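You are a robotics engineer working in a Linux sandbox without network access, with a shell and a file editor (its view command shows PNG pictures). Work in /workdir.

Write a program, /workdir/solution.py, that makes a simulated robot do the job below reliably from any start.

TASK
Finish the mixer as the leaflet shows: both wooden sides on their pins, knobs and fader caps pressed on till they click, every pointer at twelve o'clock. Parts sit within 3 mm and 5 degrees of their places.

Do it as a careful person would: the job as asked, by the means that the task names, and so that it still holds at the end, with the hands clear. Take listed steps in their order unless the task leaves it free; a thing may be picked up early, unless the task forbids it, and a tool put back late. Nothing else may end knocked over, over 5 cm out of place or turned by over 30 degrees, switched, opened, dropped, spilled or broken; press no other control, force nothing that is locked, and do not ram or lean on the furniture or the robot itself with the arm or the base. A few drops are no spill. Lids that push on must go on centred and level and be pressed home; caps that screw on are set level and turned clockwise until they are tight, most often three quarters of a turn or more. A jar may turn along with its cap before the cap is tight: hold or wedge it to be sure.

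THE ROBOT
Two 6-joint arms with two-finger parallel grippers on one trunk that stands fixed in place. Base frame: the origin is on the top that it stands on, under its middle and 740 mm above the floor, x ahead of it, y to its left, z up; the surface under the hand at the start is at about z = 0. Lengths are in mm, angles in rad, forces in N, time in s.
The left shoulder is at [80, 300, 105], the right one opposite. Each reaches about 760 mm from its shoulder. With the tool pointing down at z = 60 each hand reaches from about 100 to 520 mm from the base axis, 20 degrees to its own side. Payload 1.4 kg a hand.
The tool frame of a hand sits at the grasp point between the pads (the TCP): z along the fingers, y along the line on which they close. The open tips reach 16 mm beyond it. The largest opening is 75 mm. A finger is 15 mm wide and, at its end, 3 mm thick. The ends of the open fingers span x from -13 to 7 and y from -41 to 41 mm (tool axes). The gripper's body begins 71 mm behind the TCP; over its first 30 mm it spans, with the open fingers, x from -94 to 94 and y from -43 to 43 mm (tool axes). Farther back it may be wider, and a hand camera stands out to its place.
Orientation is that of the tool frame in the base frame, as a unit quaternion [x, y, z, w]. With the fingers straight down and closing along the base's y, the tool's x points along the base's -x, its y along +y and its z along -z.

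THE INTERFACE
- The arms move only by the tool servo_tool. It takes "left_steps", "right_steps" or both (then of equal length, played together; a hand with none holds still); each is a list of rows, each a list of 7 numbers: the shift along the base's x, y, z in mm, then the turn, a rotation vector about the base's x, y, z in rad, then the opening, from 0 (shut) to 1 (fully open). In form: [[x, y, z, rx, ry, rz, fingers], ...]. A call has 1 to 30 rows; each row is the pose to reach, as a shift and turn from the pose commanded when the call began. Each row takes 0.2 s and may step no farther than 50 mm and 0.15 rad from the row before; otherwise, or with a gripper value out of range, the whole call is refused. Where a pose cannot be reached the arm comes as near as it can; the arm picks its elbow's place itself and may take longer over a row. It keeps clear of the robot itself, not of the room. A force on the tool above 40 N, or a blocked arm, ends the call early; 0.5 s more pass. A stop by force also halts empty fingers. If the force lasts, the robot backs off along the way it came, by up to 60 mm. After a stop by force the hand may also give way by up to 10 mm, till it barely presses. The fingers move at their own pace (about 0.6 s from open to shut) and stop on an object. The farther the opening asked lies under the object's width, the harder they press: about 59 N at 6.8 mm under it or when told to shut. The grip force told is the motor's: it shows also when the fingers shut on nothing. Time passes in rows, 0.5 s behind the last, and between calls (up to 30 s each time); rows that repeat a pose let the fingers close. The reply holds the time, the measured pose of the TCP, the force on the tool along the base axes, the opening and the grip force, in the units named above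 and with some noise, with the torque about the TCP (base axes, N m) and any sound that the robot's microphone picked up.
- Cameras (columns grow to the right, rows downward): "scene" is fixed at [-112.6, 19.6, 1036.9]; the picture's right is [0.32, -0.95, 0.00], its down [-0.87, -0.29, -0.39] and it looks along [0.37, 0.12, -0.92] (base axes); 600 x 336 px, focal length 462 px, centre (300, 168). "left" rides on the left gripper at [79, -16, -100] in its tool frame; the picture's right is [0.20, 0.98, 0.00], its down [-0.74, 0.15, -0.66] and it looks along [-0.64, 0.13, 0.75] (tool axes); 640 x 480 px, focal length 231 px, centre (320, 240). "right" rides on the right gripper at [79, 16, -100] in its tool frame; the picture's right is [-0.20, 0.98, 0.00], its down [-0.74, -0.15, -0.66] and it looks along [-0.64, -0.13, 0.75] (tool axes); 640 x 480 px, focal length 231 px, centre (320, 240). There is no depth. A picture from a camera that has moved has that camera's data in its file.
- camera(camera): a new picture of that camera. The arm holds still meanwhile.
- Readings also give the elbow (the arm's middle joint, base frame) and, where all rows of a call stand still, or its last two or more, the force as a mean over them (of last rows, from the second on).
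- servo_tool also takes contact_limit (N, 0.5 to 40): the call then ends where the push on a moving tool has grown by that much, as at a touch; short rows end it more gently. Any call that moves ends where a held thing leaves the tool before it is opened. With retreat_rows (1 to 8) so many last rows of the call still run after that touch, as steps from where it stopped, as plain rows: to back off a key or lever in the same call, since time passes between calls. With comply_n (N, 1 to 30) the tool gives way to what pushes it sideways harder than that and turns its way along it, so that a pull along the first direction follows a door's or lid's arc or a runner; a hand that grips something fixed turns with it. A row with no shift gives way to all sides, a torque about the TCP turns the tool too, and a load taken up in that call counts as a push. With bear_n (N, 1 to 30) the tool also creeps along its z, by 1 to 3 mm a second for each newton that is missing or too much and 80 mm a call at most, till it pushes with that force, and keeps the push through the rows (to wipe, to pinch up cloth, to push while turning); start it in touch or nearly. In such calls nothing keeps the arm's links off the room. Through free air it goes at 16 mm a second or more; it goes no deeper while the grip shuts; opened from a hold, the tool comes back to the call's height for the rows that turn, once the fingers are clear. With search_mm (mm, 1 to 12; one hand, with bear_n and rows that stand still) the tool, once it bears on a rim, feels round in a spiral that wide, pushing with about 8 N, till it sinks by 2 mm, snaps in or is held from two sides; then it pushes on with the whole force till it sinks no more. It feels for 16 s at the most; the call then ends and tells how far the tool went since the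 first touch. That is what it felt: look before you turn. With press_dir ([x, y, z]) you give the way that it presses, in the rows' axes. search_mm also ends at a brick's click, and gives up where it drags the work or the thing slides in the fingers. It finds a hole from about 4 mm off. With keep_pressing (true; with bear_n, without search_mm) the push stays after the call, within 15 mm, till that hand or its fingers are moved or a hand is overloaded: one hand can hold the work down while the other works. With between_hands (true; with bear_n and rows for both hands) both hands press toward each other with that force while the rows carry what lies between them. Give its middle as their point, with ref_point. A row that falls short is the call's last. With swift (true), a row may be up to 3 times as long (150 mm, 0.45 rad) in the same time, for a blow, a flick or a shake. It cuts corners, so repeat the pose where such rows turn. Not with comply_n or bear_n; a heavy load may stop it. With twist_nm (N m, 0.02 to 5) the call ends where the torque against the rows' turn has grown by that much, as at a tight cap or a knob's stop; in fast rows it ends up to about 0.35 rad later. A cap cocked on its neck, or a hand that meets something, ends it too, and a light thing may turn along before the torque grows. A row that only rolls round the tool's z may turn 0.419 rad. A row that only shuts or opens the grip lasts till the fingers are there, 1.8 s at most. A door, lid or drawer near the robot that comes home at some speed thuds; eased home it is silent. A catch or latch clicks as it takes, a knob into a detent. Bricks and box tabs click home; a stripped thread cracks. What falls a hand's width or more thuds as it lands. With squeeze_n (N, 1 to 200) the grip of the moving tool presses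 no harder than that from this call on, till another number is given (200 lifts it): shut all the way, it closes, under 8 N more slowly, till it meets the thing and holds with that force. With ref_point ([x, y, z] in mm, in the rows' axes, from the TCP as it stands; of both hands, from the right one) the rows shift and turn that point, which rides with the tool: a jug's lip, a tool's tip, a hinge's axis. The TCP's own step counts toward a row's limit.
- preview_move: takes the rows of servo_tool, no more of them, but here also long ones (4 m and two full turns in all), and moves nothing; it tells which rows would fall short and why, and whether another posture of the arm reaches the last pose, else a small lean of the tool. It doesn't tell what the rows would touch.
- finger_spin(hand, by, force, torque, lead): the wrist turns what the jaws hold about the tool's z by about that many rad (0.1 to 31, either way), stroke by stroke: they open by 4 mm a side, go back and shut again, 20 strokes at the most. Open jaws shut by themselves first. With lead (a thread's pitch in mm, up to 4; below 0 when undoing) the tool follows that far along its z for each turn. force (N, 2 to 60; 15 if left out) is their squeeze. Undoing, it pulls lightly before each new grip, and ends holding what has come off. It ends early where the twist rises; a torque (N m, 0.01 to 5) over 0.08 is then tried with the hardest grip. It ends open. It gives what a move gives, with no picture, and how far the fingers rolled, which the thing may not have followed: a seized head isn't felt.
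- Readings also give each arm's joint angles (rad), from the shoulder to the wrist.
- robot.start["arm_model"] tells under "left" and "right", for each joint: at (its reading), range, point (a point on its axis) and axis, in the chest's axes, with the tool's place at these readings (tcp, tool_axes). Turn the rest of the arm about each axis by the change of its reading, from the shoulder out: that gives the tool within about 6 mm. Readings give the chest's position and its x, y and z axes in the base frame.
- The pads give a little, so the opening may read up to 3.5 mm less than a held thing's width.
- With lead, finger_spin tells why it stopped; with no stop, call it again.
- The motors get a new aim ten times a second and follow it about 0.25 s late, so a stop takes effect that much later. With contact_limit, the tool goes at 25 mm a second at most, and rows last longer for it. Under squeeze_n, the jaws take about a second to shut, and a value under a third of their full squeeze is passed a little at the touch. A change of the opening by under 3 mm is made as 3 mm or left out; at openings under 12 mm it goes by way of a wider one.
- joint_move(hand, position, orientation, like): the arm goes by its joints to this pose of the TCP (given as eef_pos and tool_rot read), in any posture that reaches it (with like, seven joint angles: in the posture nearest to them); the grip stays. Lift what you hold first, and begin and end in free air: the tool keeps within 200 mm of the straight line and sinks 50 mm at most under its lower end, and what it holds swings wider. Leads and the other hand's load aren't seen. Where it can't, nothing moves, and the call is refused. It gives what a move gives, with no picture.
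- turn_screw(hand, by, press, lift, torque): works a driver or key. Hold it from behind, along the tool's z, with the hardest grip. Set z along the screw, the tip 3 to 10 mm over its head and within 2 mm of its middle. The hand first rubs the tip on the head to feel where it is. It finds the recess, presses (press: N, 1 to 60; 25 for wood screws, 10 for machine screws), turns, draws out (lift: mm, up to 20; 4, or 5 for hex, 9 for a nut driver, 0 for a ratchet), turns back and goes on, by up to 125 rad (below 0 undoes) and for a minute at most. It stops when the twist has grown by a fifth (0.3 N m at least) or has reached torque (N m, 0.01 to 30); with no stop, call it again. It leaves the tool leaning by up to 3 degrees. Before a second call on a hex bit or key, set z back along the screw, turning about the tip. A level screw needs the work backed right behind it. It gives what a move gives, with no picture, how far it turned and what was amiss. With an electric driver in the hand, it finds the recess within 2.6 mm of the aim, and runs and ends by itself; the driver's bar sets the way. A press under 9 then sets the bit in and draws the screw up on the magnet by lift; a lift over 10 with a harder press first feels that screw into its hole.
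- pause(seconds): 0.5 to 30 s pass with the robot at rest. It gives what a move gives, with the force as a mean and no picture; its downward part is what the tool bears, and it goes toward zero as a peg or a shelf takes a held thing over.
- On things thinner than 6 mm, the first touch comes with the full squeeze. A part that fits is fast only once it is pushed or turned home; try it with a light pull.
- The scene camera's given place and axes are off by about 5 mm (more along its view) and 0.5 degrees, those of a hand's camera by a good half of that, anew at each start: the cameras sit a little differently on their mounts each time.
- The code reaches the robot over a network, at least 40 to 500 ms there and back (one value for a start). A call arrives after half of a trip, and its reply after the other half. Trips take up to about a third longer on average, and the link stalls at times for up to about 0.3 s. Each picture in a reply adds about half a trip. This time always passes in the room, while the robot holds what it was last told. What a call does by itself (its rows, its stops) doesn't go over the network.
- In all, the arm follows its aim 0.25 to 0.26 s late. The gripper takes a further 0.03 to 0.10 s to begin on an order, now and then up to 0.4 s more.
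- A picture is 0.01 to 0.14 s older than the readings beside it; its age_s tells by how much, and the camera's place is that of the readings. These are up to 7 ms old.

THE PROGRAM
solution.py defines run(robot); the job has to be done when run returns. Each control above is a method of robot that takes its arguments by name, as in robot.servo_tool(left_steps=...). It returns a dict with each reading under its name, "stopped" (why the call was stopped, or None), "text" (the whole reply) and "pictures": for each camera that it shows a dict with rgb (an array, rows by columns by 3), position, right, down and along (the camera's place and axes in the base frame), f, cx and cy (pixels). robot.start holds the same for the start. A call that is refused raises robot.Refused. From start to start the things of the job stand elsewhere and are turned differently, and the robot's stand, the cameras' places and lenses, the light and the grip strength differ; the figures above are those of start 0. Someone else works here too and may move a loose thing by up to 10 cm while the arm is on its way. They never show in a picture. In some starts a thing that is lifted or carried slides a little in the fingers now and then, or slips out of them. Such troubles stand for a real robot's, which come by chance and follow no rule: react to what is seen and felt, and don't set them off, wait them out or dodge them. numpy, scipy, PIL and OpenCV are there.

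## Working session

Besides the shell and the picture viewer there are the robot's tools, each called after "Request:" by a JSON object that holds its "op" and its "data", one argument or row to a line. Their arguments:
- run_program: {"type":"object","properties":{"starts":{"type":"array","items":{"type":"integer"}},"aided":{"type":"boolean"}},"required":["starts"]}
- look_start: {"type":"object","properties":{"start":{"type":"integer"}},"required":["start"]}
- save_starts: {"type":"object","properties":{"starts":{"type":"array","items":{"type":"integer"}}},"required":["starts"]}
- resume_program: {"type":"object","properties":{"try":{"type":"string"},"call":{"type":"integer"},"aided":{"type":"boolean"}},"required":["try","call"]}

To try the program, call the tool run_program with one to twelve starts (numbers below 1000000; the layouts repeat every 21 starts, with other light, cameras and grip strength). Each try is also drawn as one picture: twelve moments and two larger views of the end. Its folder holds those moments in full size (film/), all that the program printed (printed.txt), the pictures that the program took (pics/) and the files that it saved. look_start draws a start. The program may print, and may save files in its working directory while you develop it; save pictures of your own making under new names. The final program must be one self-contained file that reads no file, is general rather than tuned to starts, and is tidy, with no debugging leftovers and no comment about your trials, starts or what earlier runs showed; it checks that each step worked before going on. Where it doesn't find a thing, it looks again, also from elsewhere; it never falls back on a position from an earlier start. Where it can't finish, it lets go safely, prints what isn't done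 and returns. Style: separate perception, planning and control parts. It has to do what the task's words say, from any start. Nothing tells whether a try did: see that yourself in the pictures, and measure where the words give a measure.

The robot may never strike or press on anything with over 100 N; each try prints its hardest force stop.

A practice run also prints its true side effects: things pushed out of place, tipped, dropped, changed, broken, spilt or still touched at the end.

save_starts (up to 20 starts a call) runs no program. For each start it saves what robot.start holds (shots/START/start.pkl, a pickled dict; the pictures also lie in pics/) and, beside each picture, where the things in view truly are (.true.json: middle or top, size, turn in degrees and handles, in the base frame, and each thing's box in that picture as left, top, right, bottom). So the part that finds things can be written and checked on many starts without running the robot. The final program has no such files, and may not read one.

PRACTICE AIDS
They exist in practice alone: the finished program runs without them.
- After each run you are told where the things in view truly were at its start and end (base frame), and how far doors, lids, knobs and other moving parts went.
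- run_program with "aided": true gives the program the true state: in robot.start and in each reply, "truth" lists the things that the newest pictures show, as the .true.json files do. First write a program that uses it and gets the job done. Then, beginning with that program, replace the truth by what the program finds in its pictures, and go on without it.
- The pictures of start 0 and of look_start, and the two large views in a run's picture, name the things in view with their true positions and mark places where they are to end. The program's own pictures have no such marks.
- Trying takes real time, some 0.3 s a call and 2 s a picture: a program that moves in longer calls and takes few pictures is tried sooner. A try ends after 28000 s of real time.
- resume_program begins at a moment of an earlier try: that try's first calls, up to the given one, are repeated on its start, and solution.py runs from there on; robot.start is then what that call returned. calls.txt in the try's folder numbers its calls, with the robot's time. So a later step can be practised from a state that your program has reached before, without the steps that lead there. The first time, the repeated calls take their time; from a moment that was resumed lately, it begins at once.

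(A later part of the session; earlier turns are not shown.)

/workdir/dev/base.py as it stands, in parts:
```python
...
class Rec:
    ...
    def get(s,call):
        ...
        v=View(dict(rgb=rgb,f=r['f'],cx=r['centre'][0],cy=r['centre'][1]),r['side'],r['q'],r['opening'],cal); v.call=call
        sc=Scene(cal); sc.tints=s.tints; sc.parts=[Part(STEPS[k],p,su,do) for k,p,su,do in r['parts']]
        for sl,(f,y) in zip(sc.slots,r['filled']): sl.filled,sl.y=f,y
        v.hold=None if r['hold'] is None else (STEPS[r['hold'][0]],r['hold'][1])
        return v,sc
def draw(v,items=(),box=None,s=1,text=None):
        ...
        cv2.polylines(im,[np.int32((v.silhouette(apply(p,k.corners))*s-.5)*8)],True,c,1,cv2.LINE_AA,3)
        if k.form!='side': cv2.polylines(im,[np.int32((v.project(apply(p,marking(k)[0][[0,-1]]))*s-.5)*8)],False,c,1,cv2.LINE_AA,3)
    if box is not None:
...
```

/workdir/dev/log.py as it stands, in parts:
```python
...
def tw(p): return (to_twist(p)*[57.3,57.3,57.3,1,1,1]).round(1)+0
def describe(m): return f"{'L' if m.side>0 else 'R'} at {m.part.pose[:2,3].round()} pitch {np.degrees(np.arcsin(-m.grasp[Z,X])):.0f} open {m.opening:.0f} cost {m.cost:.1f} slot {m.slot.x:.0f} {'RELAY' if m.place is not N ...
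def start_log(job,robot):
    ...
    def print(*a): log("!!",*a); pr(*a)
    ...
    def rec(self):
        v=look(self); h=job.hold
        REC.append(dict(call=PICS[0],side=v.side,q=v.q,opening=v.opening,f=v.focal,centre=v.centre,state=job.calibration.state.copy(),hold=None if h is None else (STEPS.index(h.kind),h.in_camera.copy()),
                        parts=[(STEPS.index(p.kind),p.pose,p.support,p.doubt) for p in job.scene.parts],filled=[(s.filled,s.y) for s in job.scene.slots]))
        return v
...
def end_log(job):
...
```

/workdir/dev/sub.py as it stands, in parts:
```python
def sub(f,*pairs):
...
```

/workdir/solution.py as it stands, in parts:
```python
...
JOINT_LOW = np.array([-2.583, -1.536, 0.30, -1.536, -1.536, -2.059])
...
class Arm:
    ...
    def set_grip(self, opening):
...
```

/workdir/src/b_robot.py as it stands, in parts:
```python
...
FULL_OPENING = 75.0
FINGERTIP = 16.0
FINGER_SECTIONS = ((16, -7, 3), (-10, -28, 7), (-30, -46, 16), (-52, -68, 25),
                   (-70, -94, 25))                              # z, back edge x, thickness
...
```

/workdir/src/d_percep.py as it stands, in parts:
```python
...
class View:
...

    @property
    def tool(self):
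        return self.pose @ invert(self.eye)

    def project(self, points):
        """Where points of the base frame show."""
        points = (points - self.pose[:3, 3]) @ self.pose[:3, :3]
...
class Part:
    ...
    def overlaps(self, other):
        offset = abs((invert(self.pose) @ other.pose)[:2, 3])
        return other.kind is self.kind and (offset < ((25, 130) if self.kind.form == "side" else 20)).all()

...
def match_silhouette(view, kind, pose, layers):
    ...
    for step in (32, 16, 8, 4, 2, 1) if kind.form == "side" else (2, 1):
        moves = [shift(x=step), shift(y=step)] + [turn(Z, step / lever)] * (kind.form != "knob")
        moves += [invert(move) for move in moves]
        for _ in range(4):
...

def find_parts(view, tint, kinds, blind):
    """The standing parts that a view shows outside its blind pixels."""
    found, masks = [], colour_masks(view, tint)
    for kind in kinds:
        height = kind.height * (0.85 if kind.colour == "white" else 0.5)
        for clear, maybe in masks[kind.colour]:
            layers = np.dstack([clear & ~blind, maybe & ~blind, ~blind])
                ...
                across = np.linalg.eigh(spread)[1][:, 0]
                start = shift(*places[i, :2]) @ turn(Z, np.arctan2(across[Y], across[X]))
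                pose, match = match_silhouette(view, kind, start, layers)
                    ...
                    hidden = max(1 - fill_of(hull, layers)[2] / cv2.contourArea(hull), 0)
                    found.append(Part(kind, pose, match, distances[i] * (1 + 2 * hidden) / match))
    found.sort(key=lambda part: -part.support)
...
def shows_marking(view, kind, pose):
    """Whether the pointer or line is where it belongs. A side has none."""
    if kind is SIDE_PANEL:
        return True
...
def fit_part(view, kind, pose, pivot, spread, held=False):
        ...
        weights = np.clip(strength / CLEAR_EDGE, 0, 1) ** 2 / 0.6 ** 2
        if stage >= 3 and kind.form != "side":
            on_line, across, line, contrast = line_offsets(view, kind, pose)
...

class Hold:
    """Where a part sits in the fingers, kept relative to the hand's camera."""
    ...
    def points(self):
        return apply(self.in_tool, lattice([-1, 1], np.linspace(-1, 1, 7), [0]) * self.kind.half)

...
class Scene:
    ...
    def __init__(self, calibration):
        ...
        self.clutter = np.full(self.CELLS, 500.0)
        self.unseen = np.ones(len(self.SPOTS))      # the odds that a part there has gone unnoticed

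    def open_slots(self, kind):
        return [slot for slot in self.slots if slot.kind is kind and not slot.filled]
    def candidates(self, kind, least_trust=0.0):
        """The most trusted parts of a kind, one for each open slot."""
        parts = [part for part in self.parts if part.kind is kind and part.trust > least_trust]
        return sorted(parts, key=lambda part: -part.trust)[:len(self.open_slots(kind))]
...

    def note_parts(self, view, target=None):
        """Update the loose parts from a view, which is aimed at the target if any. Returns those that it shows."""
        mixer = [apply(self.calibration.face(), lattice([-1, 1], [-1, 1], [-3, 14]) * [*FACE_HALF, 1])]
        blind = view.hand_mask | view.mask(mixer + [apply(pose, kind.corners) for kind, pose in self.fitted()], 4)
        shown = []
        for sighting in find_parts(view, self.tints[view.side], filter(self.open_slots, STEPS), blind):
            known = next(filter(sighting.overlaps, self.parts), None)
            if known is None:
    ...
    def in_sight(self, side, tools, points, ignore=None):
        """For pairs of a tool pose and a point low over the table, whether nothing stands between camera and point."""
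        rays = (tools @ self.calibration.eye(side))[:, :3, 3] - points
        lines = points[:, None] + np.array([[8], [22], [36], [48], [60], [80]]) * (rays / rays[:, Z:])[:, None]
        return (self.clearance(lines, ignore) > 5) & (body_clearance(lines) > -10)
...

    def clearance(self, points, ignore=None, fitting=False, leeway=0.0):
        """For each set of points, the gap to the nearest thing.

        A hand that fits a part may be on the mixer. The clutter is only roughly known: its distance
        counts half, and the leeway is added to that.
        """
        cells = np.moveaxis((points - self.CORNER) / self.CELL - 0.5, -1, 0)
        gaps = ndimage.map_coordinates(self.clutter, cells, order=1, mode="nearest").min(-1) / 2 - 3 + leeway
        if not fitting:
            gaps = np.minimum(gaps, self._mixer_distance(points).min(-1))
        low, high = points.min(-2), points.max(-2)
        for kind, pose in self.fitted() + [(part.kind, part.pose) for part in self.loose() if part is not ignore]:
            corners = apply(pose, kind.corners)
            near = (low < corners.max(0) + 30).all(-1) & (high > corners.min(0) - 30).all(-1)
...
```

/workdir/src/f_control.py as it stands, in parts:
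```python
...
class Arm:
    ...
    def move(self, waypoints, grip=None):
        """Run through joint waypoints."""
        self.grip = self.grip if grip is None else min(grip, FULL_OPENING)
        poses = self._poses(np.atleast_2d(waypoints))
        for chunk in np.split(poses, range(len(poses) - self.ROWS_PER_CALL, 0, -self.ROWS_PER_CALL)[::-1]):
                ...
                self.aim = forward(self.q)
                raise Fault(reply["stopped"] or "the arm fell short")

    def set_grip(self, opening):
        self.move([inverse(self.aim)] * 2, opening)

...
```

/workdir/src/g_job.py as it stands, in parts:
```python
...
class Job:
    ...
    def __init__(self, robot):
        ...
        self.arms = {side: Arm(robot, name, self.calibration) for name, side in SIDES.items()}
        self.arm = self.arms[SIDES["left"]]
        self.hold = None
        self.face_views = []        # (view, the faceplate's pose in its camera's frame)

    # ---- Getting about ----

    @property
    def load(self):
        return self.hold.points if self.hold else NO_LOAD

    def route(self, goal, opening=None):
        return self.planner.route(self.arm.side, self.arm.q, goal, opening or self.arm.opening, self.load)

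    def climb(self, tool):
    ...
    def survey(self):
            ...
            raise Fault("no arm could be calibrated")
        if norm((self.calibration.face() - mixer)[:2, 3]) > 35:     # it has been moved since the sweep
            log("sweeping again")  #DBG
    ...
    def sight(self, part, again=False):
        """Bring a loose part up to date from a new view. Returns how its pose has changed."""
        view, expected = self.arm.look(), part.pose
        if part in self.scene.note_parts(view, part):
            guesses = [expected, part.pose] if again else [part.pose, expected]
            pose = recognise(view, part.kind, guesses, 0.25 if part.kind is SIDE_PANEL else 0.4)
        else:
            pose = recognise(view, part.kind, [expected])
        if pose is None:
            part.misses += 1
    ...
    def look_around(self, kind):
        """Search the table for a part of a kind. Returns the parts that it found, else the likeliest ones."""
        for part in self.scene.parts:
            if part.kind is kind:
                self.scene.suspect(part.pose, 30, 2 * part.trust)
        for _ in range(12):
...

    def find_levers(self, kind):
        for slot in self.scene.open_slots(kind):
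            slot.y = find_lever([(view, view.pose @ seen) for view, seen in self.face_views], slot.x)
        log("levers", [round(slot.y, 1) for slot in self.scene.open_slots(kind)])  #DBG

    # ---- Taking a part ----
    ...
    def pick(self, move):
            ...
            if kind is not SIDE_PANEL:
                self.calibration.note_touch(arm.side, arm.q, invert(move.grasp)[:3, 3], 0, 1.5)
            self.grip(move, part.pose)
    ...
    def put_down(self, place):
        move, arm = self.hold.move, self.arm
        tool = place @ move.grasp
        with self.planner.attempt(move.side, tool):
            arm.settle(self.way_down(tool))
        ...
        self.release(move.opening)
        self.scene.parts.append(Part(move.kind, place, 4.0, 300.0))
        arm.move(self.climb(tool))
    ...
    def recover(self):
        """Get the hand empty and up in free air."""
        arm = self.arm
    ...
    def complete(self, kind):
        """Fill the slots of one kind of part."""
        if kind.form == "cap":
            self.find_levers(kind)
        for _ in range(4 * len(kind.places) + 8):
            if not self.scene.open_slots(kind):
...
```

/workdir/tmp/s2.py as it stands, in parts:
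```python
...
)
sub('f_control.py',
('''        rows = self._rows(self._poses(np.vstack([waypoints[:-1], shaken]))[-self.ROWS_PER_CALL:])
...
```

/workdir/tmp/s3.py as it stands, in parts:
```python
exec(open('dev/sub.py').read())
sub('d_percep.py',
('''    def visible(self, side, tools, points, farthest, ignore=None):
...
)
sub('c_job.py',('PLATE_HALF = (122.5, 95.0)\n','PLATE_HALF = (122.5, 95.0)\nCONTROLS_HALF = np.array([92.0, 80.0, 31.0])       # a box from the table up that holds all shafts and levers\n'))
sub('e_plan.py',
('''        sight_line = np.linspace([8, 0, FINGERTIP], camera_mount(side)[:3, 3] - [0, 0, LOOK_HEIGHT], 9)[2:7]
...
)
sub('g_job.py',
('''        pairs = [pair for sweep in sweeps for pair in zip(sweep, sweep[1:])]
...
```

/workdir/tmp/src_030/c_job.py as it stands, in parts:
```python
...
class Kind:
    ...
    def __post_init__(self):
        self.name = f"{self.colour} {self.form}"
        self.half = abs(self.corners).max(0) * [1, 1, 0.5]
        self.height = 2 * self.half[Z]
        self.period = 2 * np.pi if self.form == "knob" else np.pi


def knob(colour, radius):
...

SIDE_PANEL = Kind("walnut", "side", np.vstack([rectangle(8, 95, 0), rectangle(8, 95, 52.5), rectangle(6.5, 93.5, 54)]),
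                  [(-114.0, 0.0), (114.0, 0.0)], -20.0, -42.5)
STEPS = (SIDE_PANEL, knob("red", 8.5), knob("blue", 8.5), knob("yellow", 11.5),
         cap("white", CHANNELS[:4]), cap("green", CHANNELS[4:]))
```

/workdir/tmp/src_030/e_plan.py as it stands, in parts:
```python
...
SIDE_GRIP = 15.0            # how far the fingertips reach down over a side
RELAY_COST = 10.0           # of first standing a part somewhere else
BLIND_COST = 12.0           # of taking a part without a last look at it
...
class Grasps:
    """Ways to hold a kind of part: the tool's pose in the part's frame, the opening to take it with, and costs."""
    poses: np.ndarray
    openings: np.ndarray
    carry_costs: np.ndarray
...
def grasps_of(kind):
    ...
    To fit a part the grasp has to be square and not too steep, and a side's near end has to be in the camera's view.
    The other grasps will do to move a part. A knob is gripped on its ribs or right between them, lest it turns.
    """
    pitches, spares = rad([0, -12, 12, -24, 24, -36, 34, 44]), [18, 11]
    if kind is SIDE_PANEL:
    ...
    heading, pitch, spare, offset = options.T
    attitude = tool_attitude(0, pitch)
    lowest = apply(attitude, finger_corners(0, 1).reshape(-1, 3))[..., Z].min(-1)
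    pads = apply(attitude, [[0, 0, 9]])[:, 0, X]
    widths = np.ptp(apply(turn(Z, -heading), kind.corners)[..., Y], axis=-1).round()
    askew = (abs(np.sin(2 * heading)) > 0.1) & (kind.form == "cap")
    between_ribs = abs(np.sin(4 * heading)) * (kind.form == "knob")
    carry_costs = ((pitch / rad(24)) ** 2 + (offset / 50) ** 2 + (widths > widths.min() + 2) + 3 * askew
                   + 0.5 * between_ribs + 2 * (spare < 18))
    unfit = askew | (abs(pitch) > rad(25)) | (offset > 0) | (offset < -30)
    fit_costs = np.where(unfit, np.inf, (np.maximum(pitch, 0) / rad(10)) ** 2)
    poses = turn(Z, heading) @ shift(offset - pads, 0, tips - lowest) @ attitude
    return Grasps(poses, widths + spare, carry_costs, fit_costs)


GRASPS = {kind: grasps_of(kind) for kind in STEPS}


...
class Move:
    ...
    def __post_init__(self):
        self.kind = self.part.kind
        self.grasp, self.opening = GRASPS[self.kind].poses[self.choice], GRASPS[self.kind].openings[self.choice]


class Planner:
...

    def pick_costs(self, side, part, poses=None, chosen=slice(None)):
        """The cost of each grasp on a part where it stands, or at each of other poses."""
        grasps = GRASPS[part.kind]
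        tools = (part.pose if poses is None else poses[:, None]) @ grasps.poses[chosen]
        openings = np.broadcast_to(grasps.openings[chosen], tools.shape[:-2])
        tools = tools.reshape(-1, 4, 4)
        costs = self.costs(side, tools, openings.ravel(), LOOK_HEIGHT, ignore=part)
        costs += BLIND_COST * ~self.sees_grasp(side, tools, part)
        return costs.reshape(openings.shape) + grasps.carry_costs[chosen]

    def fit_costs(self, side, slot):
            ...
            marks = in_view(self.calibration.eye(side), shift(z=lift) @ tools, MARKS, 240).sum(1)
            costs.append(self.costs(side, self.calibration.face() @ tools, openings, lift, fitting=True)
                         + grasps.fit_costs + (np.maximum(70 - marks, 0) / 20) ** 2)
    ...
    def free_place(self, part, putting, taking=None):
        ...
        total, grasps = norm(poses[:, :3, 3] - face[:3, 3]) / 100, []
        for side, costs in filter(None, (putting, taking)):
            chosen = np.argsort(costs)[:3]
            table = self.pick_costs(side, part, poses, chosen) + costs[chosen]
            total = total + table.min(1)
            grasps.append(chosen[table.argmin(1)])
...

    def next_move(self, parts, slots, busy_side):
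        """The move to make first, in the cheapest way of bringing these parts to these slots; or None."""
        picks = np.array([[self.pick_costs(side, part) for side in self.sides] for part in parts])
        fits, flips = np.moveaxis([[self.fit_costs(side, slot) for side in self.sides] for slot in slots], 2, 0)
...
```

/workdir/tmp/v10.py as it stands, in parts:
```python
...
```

```bash
cd /workdir; python3 - <<'E'
exec(open('dev/sub.py').read())
sub('g_job.py',('[:2, 3]) > 35:     #','[:2, 3]) > 45:     #'))
sub('f_control.py',
('''        self.grip = self.grip if grip is None else min(grip, FULL_OPENING)
''','''        holding = grip is None and self.grip == 0 and self.opening > EMPTY_GRIP
        self.grip = self.grip if grip is None else min(grip, FULL_OPENING)
'''),
('''                raise Fault(reply["stopped"] or "the arm fell short")
''','''                raise Fault(reply["stopped"] or "the arm fell short")
            if holding and self.opening < EMPTY_GRIP:
                raise Fault("it slipped out of the fingers")
'''))
sub('b_robot.py',('''FINGERTIP = 16.0
''','''EMPTY_GRIP = 8.0            # fingers that shut farther than this hold no part
FINGERTIP = 16.0
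'''))
sub('c_job.py',
('''        self.name = f"{self.colour} {self.form}"
''','''        self.name, self.upright = f"{self.colour} {self.form}", self
'''),
('''        self.period = 2 * np.pi if self.form == "knob" else np.pi
''','''        self.period = 2 * np.pi if self.form == "knob" else np.pi
        self.marked = self.form in ("knob", "cap")      # with a pointer or a line on top
'''),
('''SIDE_PANEL = Kind(''','''def fallen(kind):
    """The shapes that a knob or cap has after a fall. Quarter turns about y, that raise its +x end, right it."""
    on_side = turn(Y, np.pi / 2)
    shapes = []
    for attitude in on_side, on_side @ (on_side if kind.form == "knob" else turn(Z, np.pi / 2)):
        corners = apply(attitude, kind.corners - [0, 0, kind.half[Z]])
        shapes.append(Kind(kind.colour, "fallen", corners - [0, 0, corners[:, Z].min()], [], 0.0, 0.0))
        shapes[-1].upright = kind
    return shapes


SIDE_PANEL = Kind('''),
('''cap("green", CHANNELS[4:]))
''','''cap("green", CHANNELS[4:]))
FALLEN = {kind: fallen(kind) if kind.marked else [] for kind in STEPS}
BARE_CONTROL = Kind("steel", "control", np.vstack([rectangle(4.5, 4.5, 0), rectangle(4.5, 4.5, 13)]), [], 0.0, 0.0)
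'''))
sub('d_percep.py',
('''        return other.kind is self.kind and (offset < ((25, 130) if self.kind.form == "side" else 20)).all()''',
 '''        return other.kind.upright is self.kind.upright and (offset < ((25, 130) if self.kind is SIDE_PANEL else 20)).all()'''),
('''def find_parts(view, tint, kinds, blind):
    """The standing parts that a view shows outside its blind pixels."""
    found, masks = [], colour_masks(view, tint)
    for kind in kinds:
        height = kind.height * (0.85 if kind.colour == "white" else 0.5)
''','''def find_parts(view, tint, kinds, blind, level=0.0):
    """The parts on a level that a view shows outside its blind pixels. Only a nearer look tells if one has fallen."""
    found, masks = [], colour_masks(view, tint)
    for kind in kinds:
        height = level + kind.height * (0.85 if kind.colour == "white" else 0.5)
'''),
('''                start = shift(*places[i, :2]) @''','''                start = shift(*places[i, :2], level) @'''),
('''found.append(Part(kind, pose, match,''','''found.append(Part(kind.upright, pose, match,'''),
('''    """Whether the pointer or line is where it belongs. A side has none."""
    if kind is SIDE_PANEL:''','''    """Whether the pointer or line, if there is any, is where it belongs."""
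    if not kind.marked:'''),
('''        if stage >= 3 and kind.form != "side":''','''        if stage >= 3 and kind.marked:'''),
('''class Hold:''','''def identify(view, kind, guesses):
    """How a part of a kind lies near a guess: the shape that fits best and its pose, or None if none fits well.

    Of attitudes that fit about equally, it is upright if its marking shows, else turned as the first guess is.
    """
    starts = shift(*lattice([0, 5, -5], [0, 5, -5]).T[:, [0, 1, 2, 3, 6]])[:, None] @ turn(Z, rad(np.arange(0, 360, 45)))
    fits = [(shape, *fit_standing(view, shape, guess @ start))
            for shape in [kind, *FALLEN[kind]] for guess in guesses for start in starts.reshape(-1, 4, 4)]
    fits = [(shape, pose, share) for shape, pose, share in fits if shows_marking(view, shape, pose)]
    best = max(share for _, _, share in fits)
    log("  identify", [round(max([f[2] for f in fits if f[0] is s], default=0), 2) for s in [kind, *FALLEN[kind]]])  #DBG
    return next(((shape, pose) for shape, pose, share in fits if share > max(best - 0.08, 0.7)), None)


class Hold:'''),
('''np.linspace(-1, 1, 7), [0]) * self.kind.half)''','''np.linspace(-1, 1, 7), [0, 2]) * self.kind.half)'''),
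('''        self.unseen = np.ones(len(self.SPOTS))      # the odds that a part there has gone unnoticed
''','''        self.unseen = np.ones(len(self.SPOTS))      # the odds that a part there has gone unnoticed
        self.missing = None     # the kind of a lost part, which may have fallen over or onto the mixer
'''),
('''if part.kind is kind and part.trust > least_trust]''','''if part.kind.upright is kind and part.trust > least_trust]'''),
('''    def note_parts(self, view, target=None):
        """Update the loose parts from a view, which is aimed at the target if any. Returns those that it shows."""
        mixer = [apply(self.calibration.face(), lattice([-1, 1], [-1, 1], [-3, 14]) * [*FACE_HALF, 1])]
        blind = view.hand_mask | view.mask(mixer + [apply(pose, kind.corners) for kind, pose in self.fitted()], 4)
        shown = []
        for sighting in find_parts(view, self.tints[view.side], filter(self.open_slots, STEPS), blind):
''','''    def bare_controls(self):
        face = self.calibration.face()
        return [(BARE_CONTROL, face @ shift(slot.x, slot.y)) for slot in self.slots if not slot.filled]

    def note_parts(self, view, target=None):
        """Update the loose parts from a view, which is aimed at the target if any. Returns those that it shows."""
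        mixer = view.mask([apply(self.calibration.face(), lattice([-1, 1], [-1, 1], [-3, 14]) * [*FACE_HALF, 1])], 4)
        blind = view.hand_mask | view.mask([apply(pose, kind.corners) for kind, pose in self.fitted()], 4)
        tint, kinds, sightings, shown = self.tints[view.side], list(filter(self.open_slots, STEPS)), [], []
        if self.missing in kinds:
            kinds += FALLEN[self.missing]
            sightings = find_parts(view, tint, [self.missing, *FALLEN[self.missing]], blind | ~mixer, FACE_HEIGHT)
        blind |= mixer
        for sighting in sightings + find_parts(view, tint, kinds, blind):
'''),
('''        rays = (tools @ self.calibration.eye(side))[:, :3, 3] - points
''','''        points = np.where(self._mixer_distance(points)[:, None] < 1, points * [1, 1, 0] + [0, 0, 2 * CONTROLS_HALF[Z]], points)
        rays = (tools @ self.calibration.eye(side))[:, :3, 3] - points
'''),
('''    def clearance(self, points, ignore=None, fitting=False, leeway=0.0):
        """For each set of points, the gap to the nearest thing.

        A hand that fits a part may be on the mixer. The clutter is only roughly known: its distance
        counts half, and the leeway is added to that.
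        """''','''    def clearance(self, points, ignore=None, on_mixer=None, leeway=0.0):
        """For each set of points, the gap to the nearest thing.

        For a hand that works on the mixer, a list of the things to keep clear of takes the mixer's place.
        The clutter is only roughly known: its distance counts half, and the leeway is added to that.
        """'''),
('''        if not fitting:
''','''        if on_mixer is None:
'''),
('''        for kind, pose in self.fitted() + [(part.kind, part.pose) for part in self.loose() if part is not ignore]:
''','''        loose = [(part.kind, part.pose) for part in self.loose() if part is not ignore]
        for kind, pose in self.fitted() + loose + (on_mixer or []):
'''),
('''    @property
    def trust(self):''','''    @property
    def on_mixer(self):
        return self.pose[Z, 3] > FACE_HEIGHT / 2

    @property
    def trust(self):'''))
sub('e_plan.py',
('''RELAY_COST = 10.0 ''','''TIP = rad(68)               # of the quarter turn that a fallen part needs; it does the rest by itself
RELAY_COST = 10.0 '''),
('''    """Ways to hold a kind of part: the tool's pose in the part's frame, the opening to take it with, and costs."""
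    poses: np.ndarray
''','''    """Ways to hold a kind of part: the tool's poses in its frame to take it and put it down, openings, and costs."""
    poses: np.ndarray
    puts: np.ndarray
'''),
('''    The other grasps will do to move a part. A knob is gripped on its ribs or right between them, lest it turns.
''','''    The other grasps will do to move a part. A knob is gripped on its ribs or right between them, lest it turns.
    For a fallen part, the grasps that fit are those with which it can be tipped as it is put down.
'''),
('''(kind.form == "cap")
    between''','''(kind.form != "knob")
    between'''),
('''    unfit = askew | (abs(pitch) > rad(25)) | (offset > 0) | (offset < -30)
    fit_costs = np.where(unfit, np.inf, (np.maximum(pitch, 0) / rad(10)) ** 2)
    poses = turn(Z, heading) @ shift(offset - pads, 0, tips - lowest) @ attitude
    return Grasps(poses, widths + spare, carry_costs, fit_costs)


GRASPS = {kind: grasps_of(kind) for kind in STEPS}
''','''    puts = poses = turn(Z, heading) @ shift(offset - pads, 0, tips - lowest) @ attitude
    if kind.form == "fallen":
        put_pitch, tip = pitch + TIP * np.cos(heading), turn(Y, -TIP) @ shift(z=-kind.half[Z])
        fit = (abs(np.sin(heading)) < 0.1) & (put_pitch > pitches.min() - 0.01) & (put_pitch < pitches.max() + 0.01)
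        lowest = np.minimum(apply(tip, kind.corners)[:, Z].min(), apply(tip @ poses, finger)[..., Z].min(-1))
        puts, fit_costs = np.where(fit[:, None, None], shift(z=-lowest) @ tip @ poses, poses), 0.0
    else:
        fit = ~askew & (abs(pitch) < rad(25)) & (offset <= 0) & (offset > -30)
        fit_costs = (np.maximum(pitch, 0) / rad(10)) ** 2
    return Grasps(poses, puts, widths + spare, carry_costs, np.where(fit, fit_costs, np.inf))


GRASPS = {shape: grasps_of(shape) for kind in STEPS for shape in [kind, *FALLEN[kind]]}
'''),
('''    attitude = tool_attitude(0, pitch)
    lowest = apply(attitude, finger_corners(0, 1).reshape(-1, 3))[..., Z].min(-1)
''','''    attitude, finger = tool_attitude(0, pitch), finger_corners(0, 1).reshape(-1, 3)
    lowest = apply(attitude, finger)[..., Z].min(-1)
'''),
('''        self.kind = self.part.kind
        self.grasp, self.opening = GRASPS[self.kind].poses[self.choice], GRASPS[self.kind].openings[self.choice]
''','''        self.kind, grasps = self.part.kind, GRASPS[self.part.kind]
        self.grasp, self.put, self.opening = (values[self.choice] for values in (grasps.poses, grasps.puts, grasps.openings))
'''),
('''    def pick_costs(self, side, part, poses=None, chosen=slice(None)):
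        """The cost of each grasp on a part where it stands, or at each of other poses."""
        grasps = GRASPS[part.kind]
        tools = (part.pose if poses is None else poses[:, None]) @ grasps.poses[chosen]
        openings = np.broadcast_to(grasps.openings[chosen], tools.shape[:-2])
        tools = tools.reshape(-1, 4, 4)
        costs = self.costs(side, tools, openings.ravel(), LOOK_HEIGHT, ignore=part)
        costs += BLIND_COST * ~self.sees_grasp(side, tools, part)
        return costs.reshape(openings.shape) + grasps.carry_costs[chosen]
''','''    def grasp_costs(self, side, part, tools, chosen, on_mixer=None):
        """The cost of taking or putting a part at these tool poses; their last axis runs over the chosen grasps."""
        grasps = GRASPS[part.kind]
        openings = np.broadcast_to(grasps.openings[chosen], tools.shape[:-2])
        tools = tools.reshape(-1, 4, 4)
        costs = self.costs(side, tools, openings.ravel(), LOOK_HEIGHT, ignore=part, on_mixer=on_mixer)
        costs += BLIND_COST * ~self.sees_grasp(side, tools, part)
        return costs.reshape(openings.shape) + grasps.carry_costs[chosen]

    def pick_costs(self, side, part):
        """The cost of each grasp on a part where it is."""
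        on_mixer = self.scene.bare_controls() if part.on_mixer else None
        return self.grasp_costs(side, part, part.pose @ GRASPS[part.kind].poses, slice(None), on_mixer)
'''),
('''openings, lift, fitting=True)''','''openings, lift, on_mixer=[])'''),
('''        for side, costs in filter(None, (putting, taking)):
            chosen = np.argsort(costs)[:3]
            table = self.pick_costs(side, part, poses, chosen) + costs[chosen]
''','''        for (side, costs), tools in zip(filter(None, (putting, taking)), (GRASPS[kind].puts, GRASPS[kind].poses)):
            chosen = np.argsort(costs)[:3]
            table = self.grasp_costs(side, part, poses[:, None] @ tools[chosen], chosen) + costs[chosen]
'''),
('''    def next_move(self, parts, slots, busy_side):
        """The move to make first, in the cheapest way of bringing these parts to these slots; or None."""
''','''    def righting_move(self, part, slot):
        """The move that tips a fallen part, or else takes it to where that can be done; or None."""
        grasps, moves = GRASPS[part.kind], []
        tipping = grasps.fit_costs == 0
        for side in self.sides:
            picks = self.pick_costs(side, part)
            ways = [(RELAY_COST, (side, np.where(tipping, np.inf, picks)), (side, grasps.fit_costs + grasps.carry_costs))]
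            if not part.on_mixer:
                ways.append((0, (side, picks + grasps.fit_costs), None))
            for extra, putting, taking in ways:
                cost, place, grasp = self.free_place(part, putting, taking)
                if cost < np.inf:
                    moves.append(Move(side, part, grasp, cost + extra, slot, place=place))
        return min(moves, key=lambda move: move.cost, default=None)

    def next_move(self, parts, slots, busy_side):
        """The next move for these parts and slots, or None. A fallen part comes first."""
        standing = [part for part in parts if part.kind.form != "fallen"]
        moves = (self.righting_move(part, slots[0]) for part in parts if part not in standing)
        return next(filter(None, moves), None) or (self.fitting_move(standing, slots, busy_side) if standing else None)

    def fitting_move(self, parts, slots, busy_side):
        """The move to make first, in the cheapest way of bringing these parts to these slots; or None."""
'''))
sub('g_job.py',
('''        view, expected = self.arm.look(), part.pose
        if part in self.scene.note_parts(view, part):
            guesses = [expected, part.pose] if again else [part.pose, expected]
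            pose = recognise(view, part.kind, guesses, 0.25 if part.kind is SIDE_PANEL else 0.4)
        else:
            pose = recognise(view, part.kind, [expected])
''','''        view, expected, kind = self.arm.look(), part.pose, part.kind.upright
        if part not in self.scene.note_parts(view, part):
            pose = recognise(view, part.kind, [expected])
        elif kind is self.scene.missing and kind.marked and not again:
            part.kind, pose = identify(view, kind, [expected, part.pose]) or (kind, None)
        else:
            guesses = [expected, part.pose] if again else [part.pose, expected]
            pose = recognise(view, part.kind, guesses, 0.25 if kind is SIDE_PANEL else 0.4)
'''),
('''        for part in self.scene.parts:
            if part.kind is kind:
''','''        self.scene.missing = kind
        for part in self.scene.parts:
            if part.kind.upright is kind:
'''),
('''    def find_levers(self, kind):
        for slot in self.scene.open_slots(kind):
            slot.y = find_lever([(view, view.pose @ seen) for view, seen in self.face_views], slot.x)
        log("levers", [round(slot.y, 1) for slot in self.scene.open_slots(kind)])  #DBG
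''','''    def find_levers(self):
        for slot in self.scene.slots:
            if slot.kind.form == "cap" and not slot.filled:
                slot.y = find_lever([(view, view.pose @ seen) for view, seen in self.face_views], slot.x)
        log("levers", [round(slot.y, 1) for slot in self.scene.slots[-5:]])  #DBG
'''),
('''        if kind.form == "cap":
            self.find_levers(kind)
''','''        self.find_levers()
'''),
('''invert(move.grasp)[:3, 3], 0, 1.5)''','''invert(move.grasp)[:3, 3], part.pose[Z, 3], 1.5)'''),
('''        tool = place @ move.grasp
        with''','''        tool = place @ move.put
        with'''),
('''Part(move.kind, place, 4.0, 300.0)''','''Part(move.kind, place, 4.0, 0.0)'''),
('''        arm = self.arm
        for _ in range(4):
            if self.hold and arm.opening < 2 * self.hold.kind.half[X] - 5:
                log("  lost it", arm.tool[:3, 3].round())  #DBG
                self.hold = None
                self.scene.suspect(arm.tool, STRAY, 3)
            try:
                if arm.tool[Z, 3] < 110:
                    arm.move(self.climb(arm.tool))
                if self.hold:
                    self.put_down(self.planner.place_to_rest(self.hold.move))
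                return
''','''        arm, lost = self.arm, False
        for _ in range(4):
            if self.hold and arm.opening < EMPTY_GRIP:
                log("  lost it", arm.tool[:3, 3].round())  #DBG
                self.scene.missing, self.hold, lost = self.hold.kind.upright, None, True
                self.scene.suspect(arm.tool, STRAY, 3)
            try:
                if arm.tool[Z, 3] < 110:
                    arm.move(self.climb(arm.tool))
                if self.hold:
                    self.put_down(self.planner.place_to_rest(self.hold.move))
                if lost:
                    self.scene.note_parts(self.view_from(arm.q))
                return
'''),
('''        """Get the hand empty and up in free air."""''','''        """Get the hand empty and up in free air; if a part slipped out, look where it went."""'''))
sub('../dev/log.py',
('hold=None if h is None else (STEPS.index(h.kind),','hold=None if h is None else (list(GRASPS).index(h.kind),'),
('parts=[(STEPS.index(p.kind),','shapes=1,missing=job.scene.missing and STEPS.index(job.scene.missing),parts=[(list(GRASPS).index(p.kind),'),
("{'RELAY' if m.place is not None else ''}\"","{'RELAY' if m.place is not None else ''}{' FALLEN%d'%FALLEN[m.kind.upright].index(m.kind) if m.kind.form=='fallen' else ''}{' TIP' if not np.allclose(m.put,m.grasp) else ''}{' ONMIXER' if m.part.on_mixer else ''}\""))
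sub('../dev/base.py',
("sc.parts=[Part(STEPS[k],p,su,do)","KK=list(GRASPS) if r.get('shapes') else STEPS; sc.missing=None if r.get('missing') is None else STEPS[r['missing']]; sc.parts=[Part(KK[k],p,su,do)"),
("(STEPS[r['hold'][0]],r['hold'][1])","(KK[r['hold'][0]],r['hold'][1])"),
("if k.form!='side': cv2","if k.marked: cv2"))
E
dev/build.sh; cat > tmp/f1.py <<'E'
exec(open('/workdir/tmp/r1.py').read())
for run,kind,P,lo in (('029_start54',STEPS[1],[226,-455,8],209),('030_start68',STEPS[2],[354,-10,56],335)):
    R=Rec(run); P=np.array(P,float); n=0
    for c in R.rec:
        if c<lo: continue
        v,sc=R.get(c); px=v.project(P[None]); d=norm(P-v.pose[:3,3])
        if not(v.shows(px)[0] and d<330): continue
        sc.missing=kind; sc.parts=[]; t=time.time(); S=sc.note_parts(v); t=time.time()-t
        s=[p for p in S if p.kind is kind and norm(p.pose[:2,3]-P[:2])<25]; o=[p.pose[:3,3].round() for p in S if p.on_mixer and p not in s]
        log=lambda *a:print(*a,end=' ')
        t2=time.time(); r=s and identify(v,kind,[s[0].pose]); log=lambda *a:None
        print(run,c,round(d),s and (s[0].pose[:3,3].round(),round(s[0].support,2)),o,r and (r[0].form,r[1][:2,3].round(1),round(np.degrees(yaw_of(r[1])))),f'{t:.1f} {time.time()-t2:.1f}')
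        n+=1
        if n>13: break
E
python3 tmp/f1.py
```

```text
2070 solution.py
029_start54 210 248 [] [] [] 0.2 0.0
  identify [np.float64(0.71), np.float64(1.0), np.float64(0.6)] 029_start54 240 316 (array([ 223., -453.,    0.]), np.float64(0.57)) [] ('fallen', array([ 221.9, -453.6]), 150) 0.3 4.1
  identify [np.float64(0.55), np.float64(0.96), np.float64(0.74)] 029_start54 243 265 (array([ 221., -455.,    0.]), np.float64(1.01)) [] ('fallen', array([ 222.7, -454. ]), -39) 0.3 4.1
  identify [np.float64(0.65), np.float64(1.0), np.float64(0.65)] 029_start54 246 313 (array([ 223., -453.,    0.]), np.float64(0.6)) [] ('fallen', array([ 221.7, -453.4]), 143) 0.3 4.1
  identify [np.float64(0.59), np.float64(1.0), np.float64(0.69)] 029_start54 274 238 (array([ 221., -455.,    0.]), np.float64(1.12)) [] ('fallen', array([ 221.5, -453.6]), 145) 0.2 4.0
  identify [np.float64(0.42), np.float64(0.92), np.float64(0.48)] 029_start54 277 164 (array([ 222., -455.,    0.]), 2.0) [] ('fallen', array([ 221.3, -454.4]), 142) 0.4 3.9
  identify [np.float64(0.7), np.float64(1.0), np.float64(0.57)] 029_start54 281 290 (array([ 223., -453.,    0.]), np.float64(0.73)) [] ('fallen', array([ 221.9, -453.5]), 141) 0.2 4.0
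  identify [np.float64(0.57), np.float64(1.0), np.float64(0.61)] 029_start54 283 285 (array([ 223., -454.,    0.]), np.float64(0.76)) [] ('fallen', array([ 221.2, -453.3]), 142) 0.3 3.9
  identify [np.float64(0.57), np.float64(1.0), np.float64(0.76)] 029_start54 285 286 (array([ 222., -453.,    0.]), np.float64(0.7)) [] ('fallen', array([ 221.4, -453.4]), 141) 0.3 3.9
  identify [np.float64(0.5), np.float64(1.0), np.float64(0.58)] 029_start54 287 238 (array([ 221., -454.,    0.]), np.float64(0.97)) [] ('fallen', array([ 220.7, -453.2]), 140) 0.3 4.2
  identify [np.float64(0.43), np.float64(1.0), np.float64(0.51)] 029_start54 291 160 (array([ 224., -453.,    0.]), 2.0) [] ('fallen', array([ 222.1, -452.6]), 142) 0.4 3.7
  identify [np.float64(0.59), np.float64(1.0), np.float64(0.46)] 029_start54 294 291 (array([ 222., -454.,    0.]), np.float64(0.72)) [] ('fallen', array([ 221.9, -453.6]), 144) 0.3 3.8
  identify [np.float64(0.59), np.float64(0.93), np.float64(0.71)] 029_start54 297 279 (array([ 221., -455.,    0.]), np.float64(0.87)) [] ('fallen', array([ 221.4, -452.7]), 147) 0.3 4.0
  identify [np.float64(0.77), np.float64(1.0), np.float64(0.9)] 029_start54 299 240 (array([ 222., -453.,    0.]), np.float64(1.27)) [] ('fallen', array([ 222. , -453.2]), 145) 0.4 4.0
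  identify [np.float64(1.0), np.float64(0.89), np.float64(0.94)] 030_start68 339 238 (array([357.,  10.,  48.]), np.float64(1.7)) [] ('knob', array([356.9,  10.5]), -150) 0.2 4.1
  identify [np.float64(1.0), np.float64(0.89), np.float64(0.92)] 030_start68 345 240 (array([358.,  11.,  48.]), np.float64(1.64)) [] ('knob', array([357.1,  10.9]), -149) 0.2 4.2
  identify [np.float64(1.0), np.float64(0.92), np.float64(0.92)] 030_start68 403 251 (array([358.,  10.,  48.]), np.float64(1.27)) [] ('knob', array([357.4,  10.2]), -151) 0.2 4.0
  identify [np.float64(1.0), np.float64(1.0), np.float64(0.95)] 030_start68 458 325 (array([358.,  10.,  48.]), np.float64(0.69)) [] ('knob', array([357.6,  10.2]), -151) 0.2 3.9
030_start68 470 284 [] [] [] 0.2 0.0
  identify [np.float64(1.0), np.float64(1.0), np.float64(0.93)] 030_start68 491 313 (array([357.,  10.,  48.]), np.float64(1.17)) [] ('knob', array([356.9,  10.7]), -148) 0.2 4.2
030_start68 510 286 [] [] [] 0.1 0.0
  identify [np.float64(1.0), np.float64(1.0), np.float64(0.86)] 030_start68 534 249 (array([357.,  10.,  48.]), np.float64(1.26)) [] ('knob', array([357.6,   9.9]), -152) 0.2 4.0
030_start68 609 281 [] [] [] 0.1 0.0
  identify [np.float64(1.0), np.float64(0.84), np.float64(0.78)] 030_start68 659 258 (array([357.,  11.,  48.]), np.float64(1.11)) [] ('knob', array([357. ,  10.4]), -149) 0.1 4.3
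  identify [np.float64(1.0), np.float64(1.0), np.float64(0.9)] 030_start68 676 325 (array([357.,  11.,  48.]), np.float64(0.72)) [] ('knob', array([358.2,   9.5]), -150) 0.2 4.1
  identify [np.float64(1.0), np.float64(0.83), np.float64(0.72)] 030_start68 691 257 (array([357.,  11.,  48.]), np.float64(1.13)) [] ('knob', array([356.9,  10.7]), -151) 0.2 4.2
030_start68 773 284 [] [] [] 0.1 0.0
  identify [np.float64(1.0), np.float64(0.83), np.float64(0.79)] 030_start68 817 258 (array([358.,  10.,  48.]), np.float64(1.12)) [] ('knob', array([357.5,  10.1]), -151) 0.2 4.2
```

```bash
cd /workdir; python3 tmp/v10.py 030_start68 357,5,56 336,1200 262
```

```text
17
```

View /workdir/tmp/a.png

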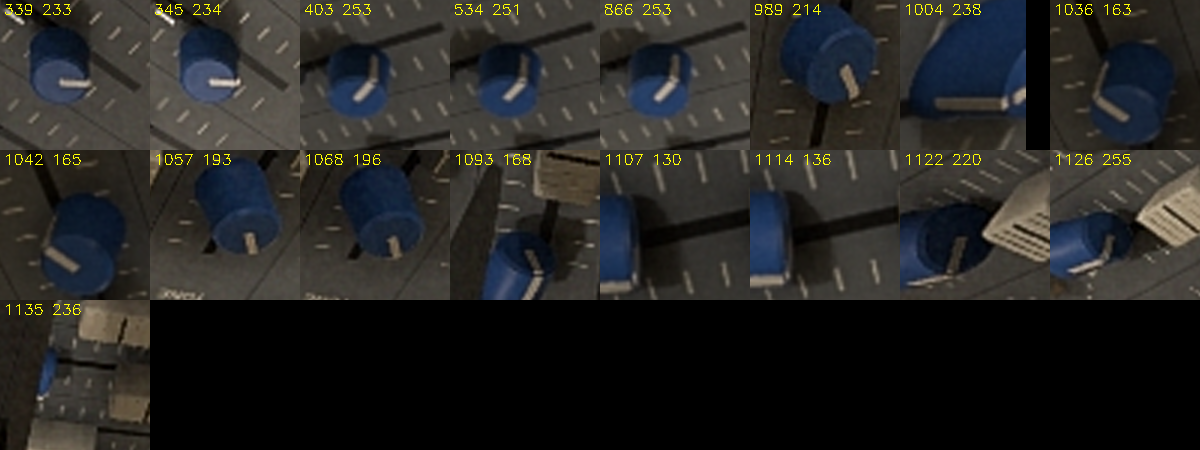

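```bash
cd /workdir; cat > dev/exp2.py <<'E'

def run(robot):
    job = Job(robot); start_log(job, robot)
    rng = np.random.default_rng(int(robot.start["pictures"]["left"]["rgb"].sum()) % 1000)
    drops = {STEPS[1]: 2, STEPS[3]: 1, STEPS[4]: 2, STEPS[5]: 1}
    fit, armed = job.fit, [True]
    def faulty(move):
        if drops.get(move.kind) and armed[0]:
            drops[move.kind] -= 1; arm = job.arm; armed[0] = False
            goal = job.climb(job.calibration.face() @ shift(move.slot.x, move.slot.y, move.kind.seat) @ turn(Z, move.flip) @ move.grasp)[-1]
            t = rng.choice([0.0, 0.3, 0.9]); q = arm.q + t * (goal - arm.q) + [0, 0, 0, -rng.uniform(0, .5), rng.uniform(-.4, .4), 0]
            arm.move(np.clip(q, JOINT_LOW + .05, JOINT_HIGH - .05)); arm.set_grip(arm.opening + 14); arm.set_grip(0)
            raise Fault(f"EXP dropped at {t}")
        fit(move); armed[0] = True
    job.fit = faulty
    try:
        job.survey()
        for kind in drops:
            job.complete(kind)
        job.park()
    finally: end_log(job)
    print([s.kind.name for s in job.scene.slots if not s.filled and s.kind in drops])
E
cat src/[a-g]_*.py dev/log.py dev/exp2.py > solution.py
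```

```text
(no output)
```

Request:
{"op": "run_program", "data": {
  "starts": [44,50],
  "aided": true
}}

```text
start 44: the program ran to its end; ended at 2059 s after 702 calls; force stops 1, the hardest at 40 N; side effects: none; picture: runs/031_start44/film.png
truly, at the start (base frame, mm): mixer middle [321.0, -134.0, 31.0], turned -89.0 degrees; walnut side panel middle [321.0, 39.0, 27.0], turned -98.0 degrees; walnut side panel middle [325.0, -283.0, 27.0], turned -89.0 degrees; red mixer knob middle [99.0, 1.0, 9.0], turned 57.0 degrees; red mixer knob middle [420.0, -395.0, 9.0], turned -104.0 degrees; red mixer knob middle [318.0, 233.0, 9.0], turned -152.0 degrees; red mixer knob middle [179.0, -189.0, 9.0], turned 85.0 degrees; blue mixer knob middle [336.0, 181.0, 9.0], turned 98.0 degrees; blue mixer knob middle [342.0, -323.0, 9.0], turned -46.0 degrees; blue mixer knob middle [193.0, -413.0, 9.0], turned 108.0 degrees; blue mixer knob middle [434.0, 127.0, 9.0], turned -122.0 degrees; yellow mixer knob middle [265.0, -340.0, 9.0], turned -30.0 degrees; white fader cap middle [300.0, 142.0, 7.0], turned 74.0 degrees; white fader cap middle [310.0, -433.0, 7.0], turned 20.0 degrees; white fader cap middle [166.0, 20.0, 7.0], turned -77.0 degrees; white fader cap middle [424.0, -336.0, 7.0], turned 29.0 degrees
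truly, at the end (base frame, mm): mixer middle [318.0, -134.0, 31.0], turned -89.0 degrees; walnut side panel middle [321.0, 40.0, 27.0], turned -98.0 degrees; walnut side panel middle [325.0, -283.0, 27.0], turned -89.0 degrees; red mixer knob middle [384.0, -50.0, 59.0], turned -89.0 degrees; red mixer knob middle [386.0, -130.0, 59.0], turned -90.0 degrees; red mixer knob middle [385.0, -90.0, 59.0], turned -89.0 degrees; red mixer knob middle [387.0, -170.0, 59.0], turned -88.0 degrees; blue mixer knob middle [336.0, 181.0, 9.0], turned 98.0 degrees; blue mixer knob middle [342.0, -323.0, 9.0], turned -46.0 degrees; blue mixer knob middle [193.0, -413.0, 9.0], turned 108.0 degrees; blue mixer knob middle [434.0, 127.0, 9.0], turned -122.0 degrees; yellow mixer knob middle [367.0, -213.0, 59.0], turned -89.0 degrees; white fader cap middle [257.0, -174.0, 57.0], turned -88.0 degrees; white fader cap middle [261.0, 12.0, 7.0], turned -74.0 degrees; white fader cap middle [159.0, 39.0, 7.0], turned 90.0 degrees; white fader cap middle [286.0, -53.0, 57.0], turned 92.0 degrees
red knob: EXP dropped at 0.0
red knob: EXP dropped at 0.9
yellow knob: EXP dropped at 0.3
white cap: EXP dropped at 0.0
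white cap: it is not where it was seen
white cap: EXP dropped at 0.9
white cap: it was not gripped
white cap: it was not gripped
white cap: it was not gripped
white cap: it has moved
white cap: none can be reached
white cap: it has moved
white cap: stopped in row 1 (right hand): the force on the tool passed its limit at 40 N (the readings are from after the stop); the commanded pose is now the measured one
white cap: it was not gripped
white cap: it was not gripped
white cap: it was not gripped
white cap: it was not gripped
green cap: EXP dropped at 0.3
green cap: none can be reached
['white cap']

start 50: the program ran to its end; ended at 2078 s after 677 calls; force stops 0; side effects: none; picture: runs/031_start50/film.png
truly, at the start (base frame, mm): mixer middle [341.0, -28.0, 31.0], turned -94.0 degrees; walnut side panel middle [267.0, 130.0, 27.0], turned 92.0 degrees; walnut side panel middle [325.0, -183.0, 27.0], turned -89.0 degrees; red mixer knob middle [136.0, 45.0, 9.0], turned 166.0 degrees; red mixer knob middle [412.0, -339.0, 9.0], turned 107.0 degrees; red mixer knob middle [377.0, 214.0, 9.0], turned -25.0 degrees; red mixer knob middle [72.0, -55.0, 9.0], turned -64.0 degrees; blue mixer knob middle [380.0, 271.0, 9.0], turned 19.0 degrees; blue mixer knob middle [429.0, -235.0, 9.0], turned -69.0 degrees; blue mixer knob middle [343.0, -384.0, 9.0], turned -78.0 degrees; blue mixer knob middle [326.0, 243.0, 9.0], turned -165.0 degrees; white fader cap middle [101.0, 153.0, 7.0], turned 126.0 degrees; white fader cap middle [459.0, -323.0, 7.0], turned 86.0 degrees; white fader cap middle [367.0, -328.0, 7.0], turned -7.0 degrees; green fader cap middle [442.0, 141.0, 7.0], turned -134.0 degrees; green patch plug middle [405.0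, -431.0, 5.0], turned 90.0 degrees
truly, at the end (base frame, mm): mixer middle [341.0, -28.0, 31.0], turned -94.0 degrees; walnut side panel middle [267.0, 130.0, 27.0], turned 92.0 degrees; walnut side panel middle [325.0, -183.0, 27.0], turned -89.0 degrees; red mixer knob middle [406.0, -71.0, 59.0], turned -95.0 degrees; red mixer knob middle [409.0, -31.0, 59.0], turned -97.0 degrees; red mixer knob middle [415.0, 49.0, 59.0], turned -91.0 degrees; red mixer knob middle [412.0, 9.0, 59.0], turned -93.0 degrees; blue mixer knob middle [380.0, 271.0, 9.0], turned 19.0 degrees; blue mixer knob middle [343.0, -384.0, 9.0], turned -78.0 degrees; blue mixer knob middle [325.0, 251.0, 9.0], turned -158.0 degrees; yellow mixer knob middle [382.0, -111.0, 59.0], turned -94.0 degrees; white fader cap middle [290.0, 18.0, 57.0], turned 86.0 degrees; white fader cap middle [351.0, -258.0, 7.0], turned 92.0 degrees; white fader cap middle [309.0, 230.0, 7.0], turned -93.0 degrees; white fader cap middle [186.0, -62.0, 7.0], turned -90.0 degrees; green fader cap middle [300.0, -105.0, 57.0], turned -94.0 degrees
red knob: EXP dropped at 0.0
red knob: EXP dropped at 0.3
red knob: it is not where it was seen
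yellow knob: it is not where it was seen
yellow knob: EXP dropped at 0.3
yellow knob: the arm fell short
While backing off: the arm fell short
While backing off: the arm fell short
While backing off: the arm fell short
While backing off: the arm fell short
yellow knob: it has moved
yellow knob: stopped in row 3 (right hand): the held thing left the tool; the commanded pose is now the measured one
white cap: EXP dropped at 0.9
white cap: stopped in row 5 (right hand): the held thing left the tool; the commanded pose is now the measured one
white cap: it was not gripped
white cap: it was not gripped
white cap: it was not gripped
white cap: EXP dropped at 0.3
white cap: it was not gripped
white cap: it was not gripped
white cap: it was not gripped
white cap: it is not where it was seen
white cap: it was not gripped
white cap: it is not where it was seen
white cap: it is not where it was seen
['white cap', 'white cap', 'white cap']
```

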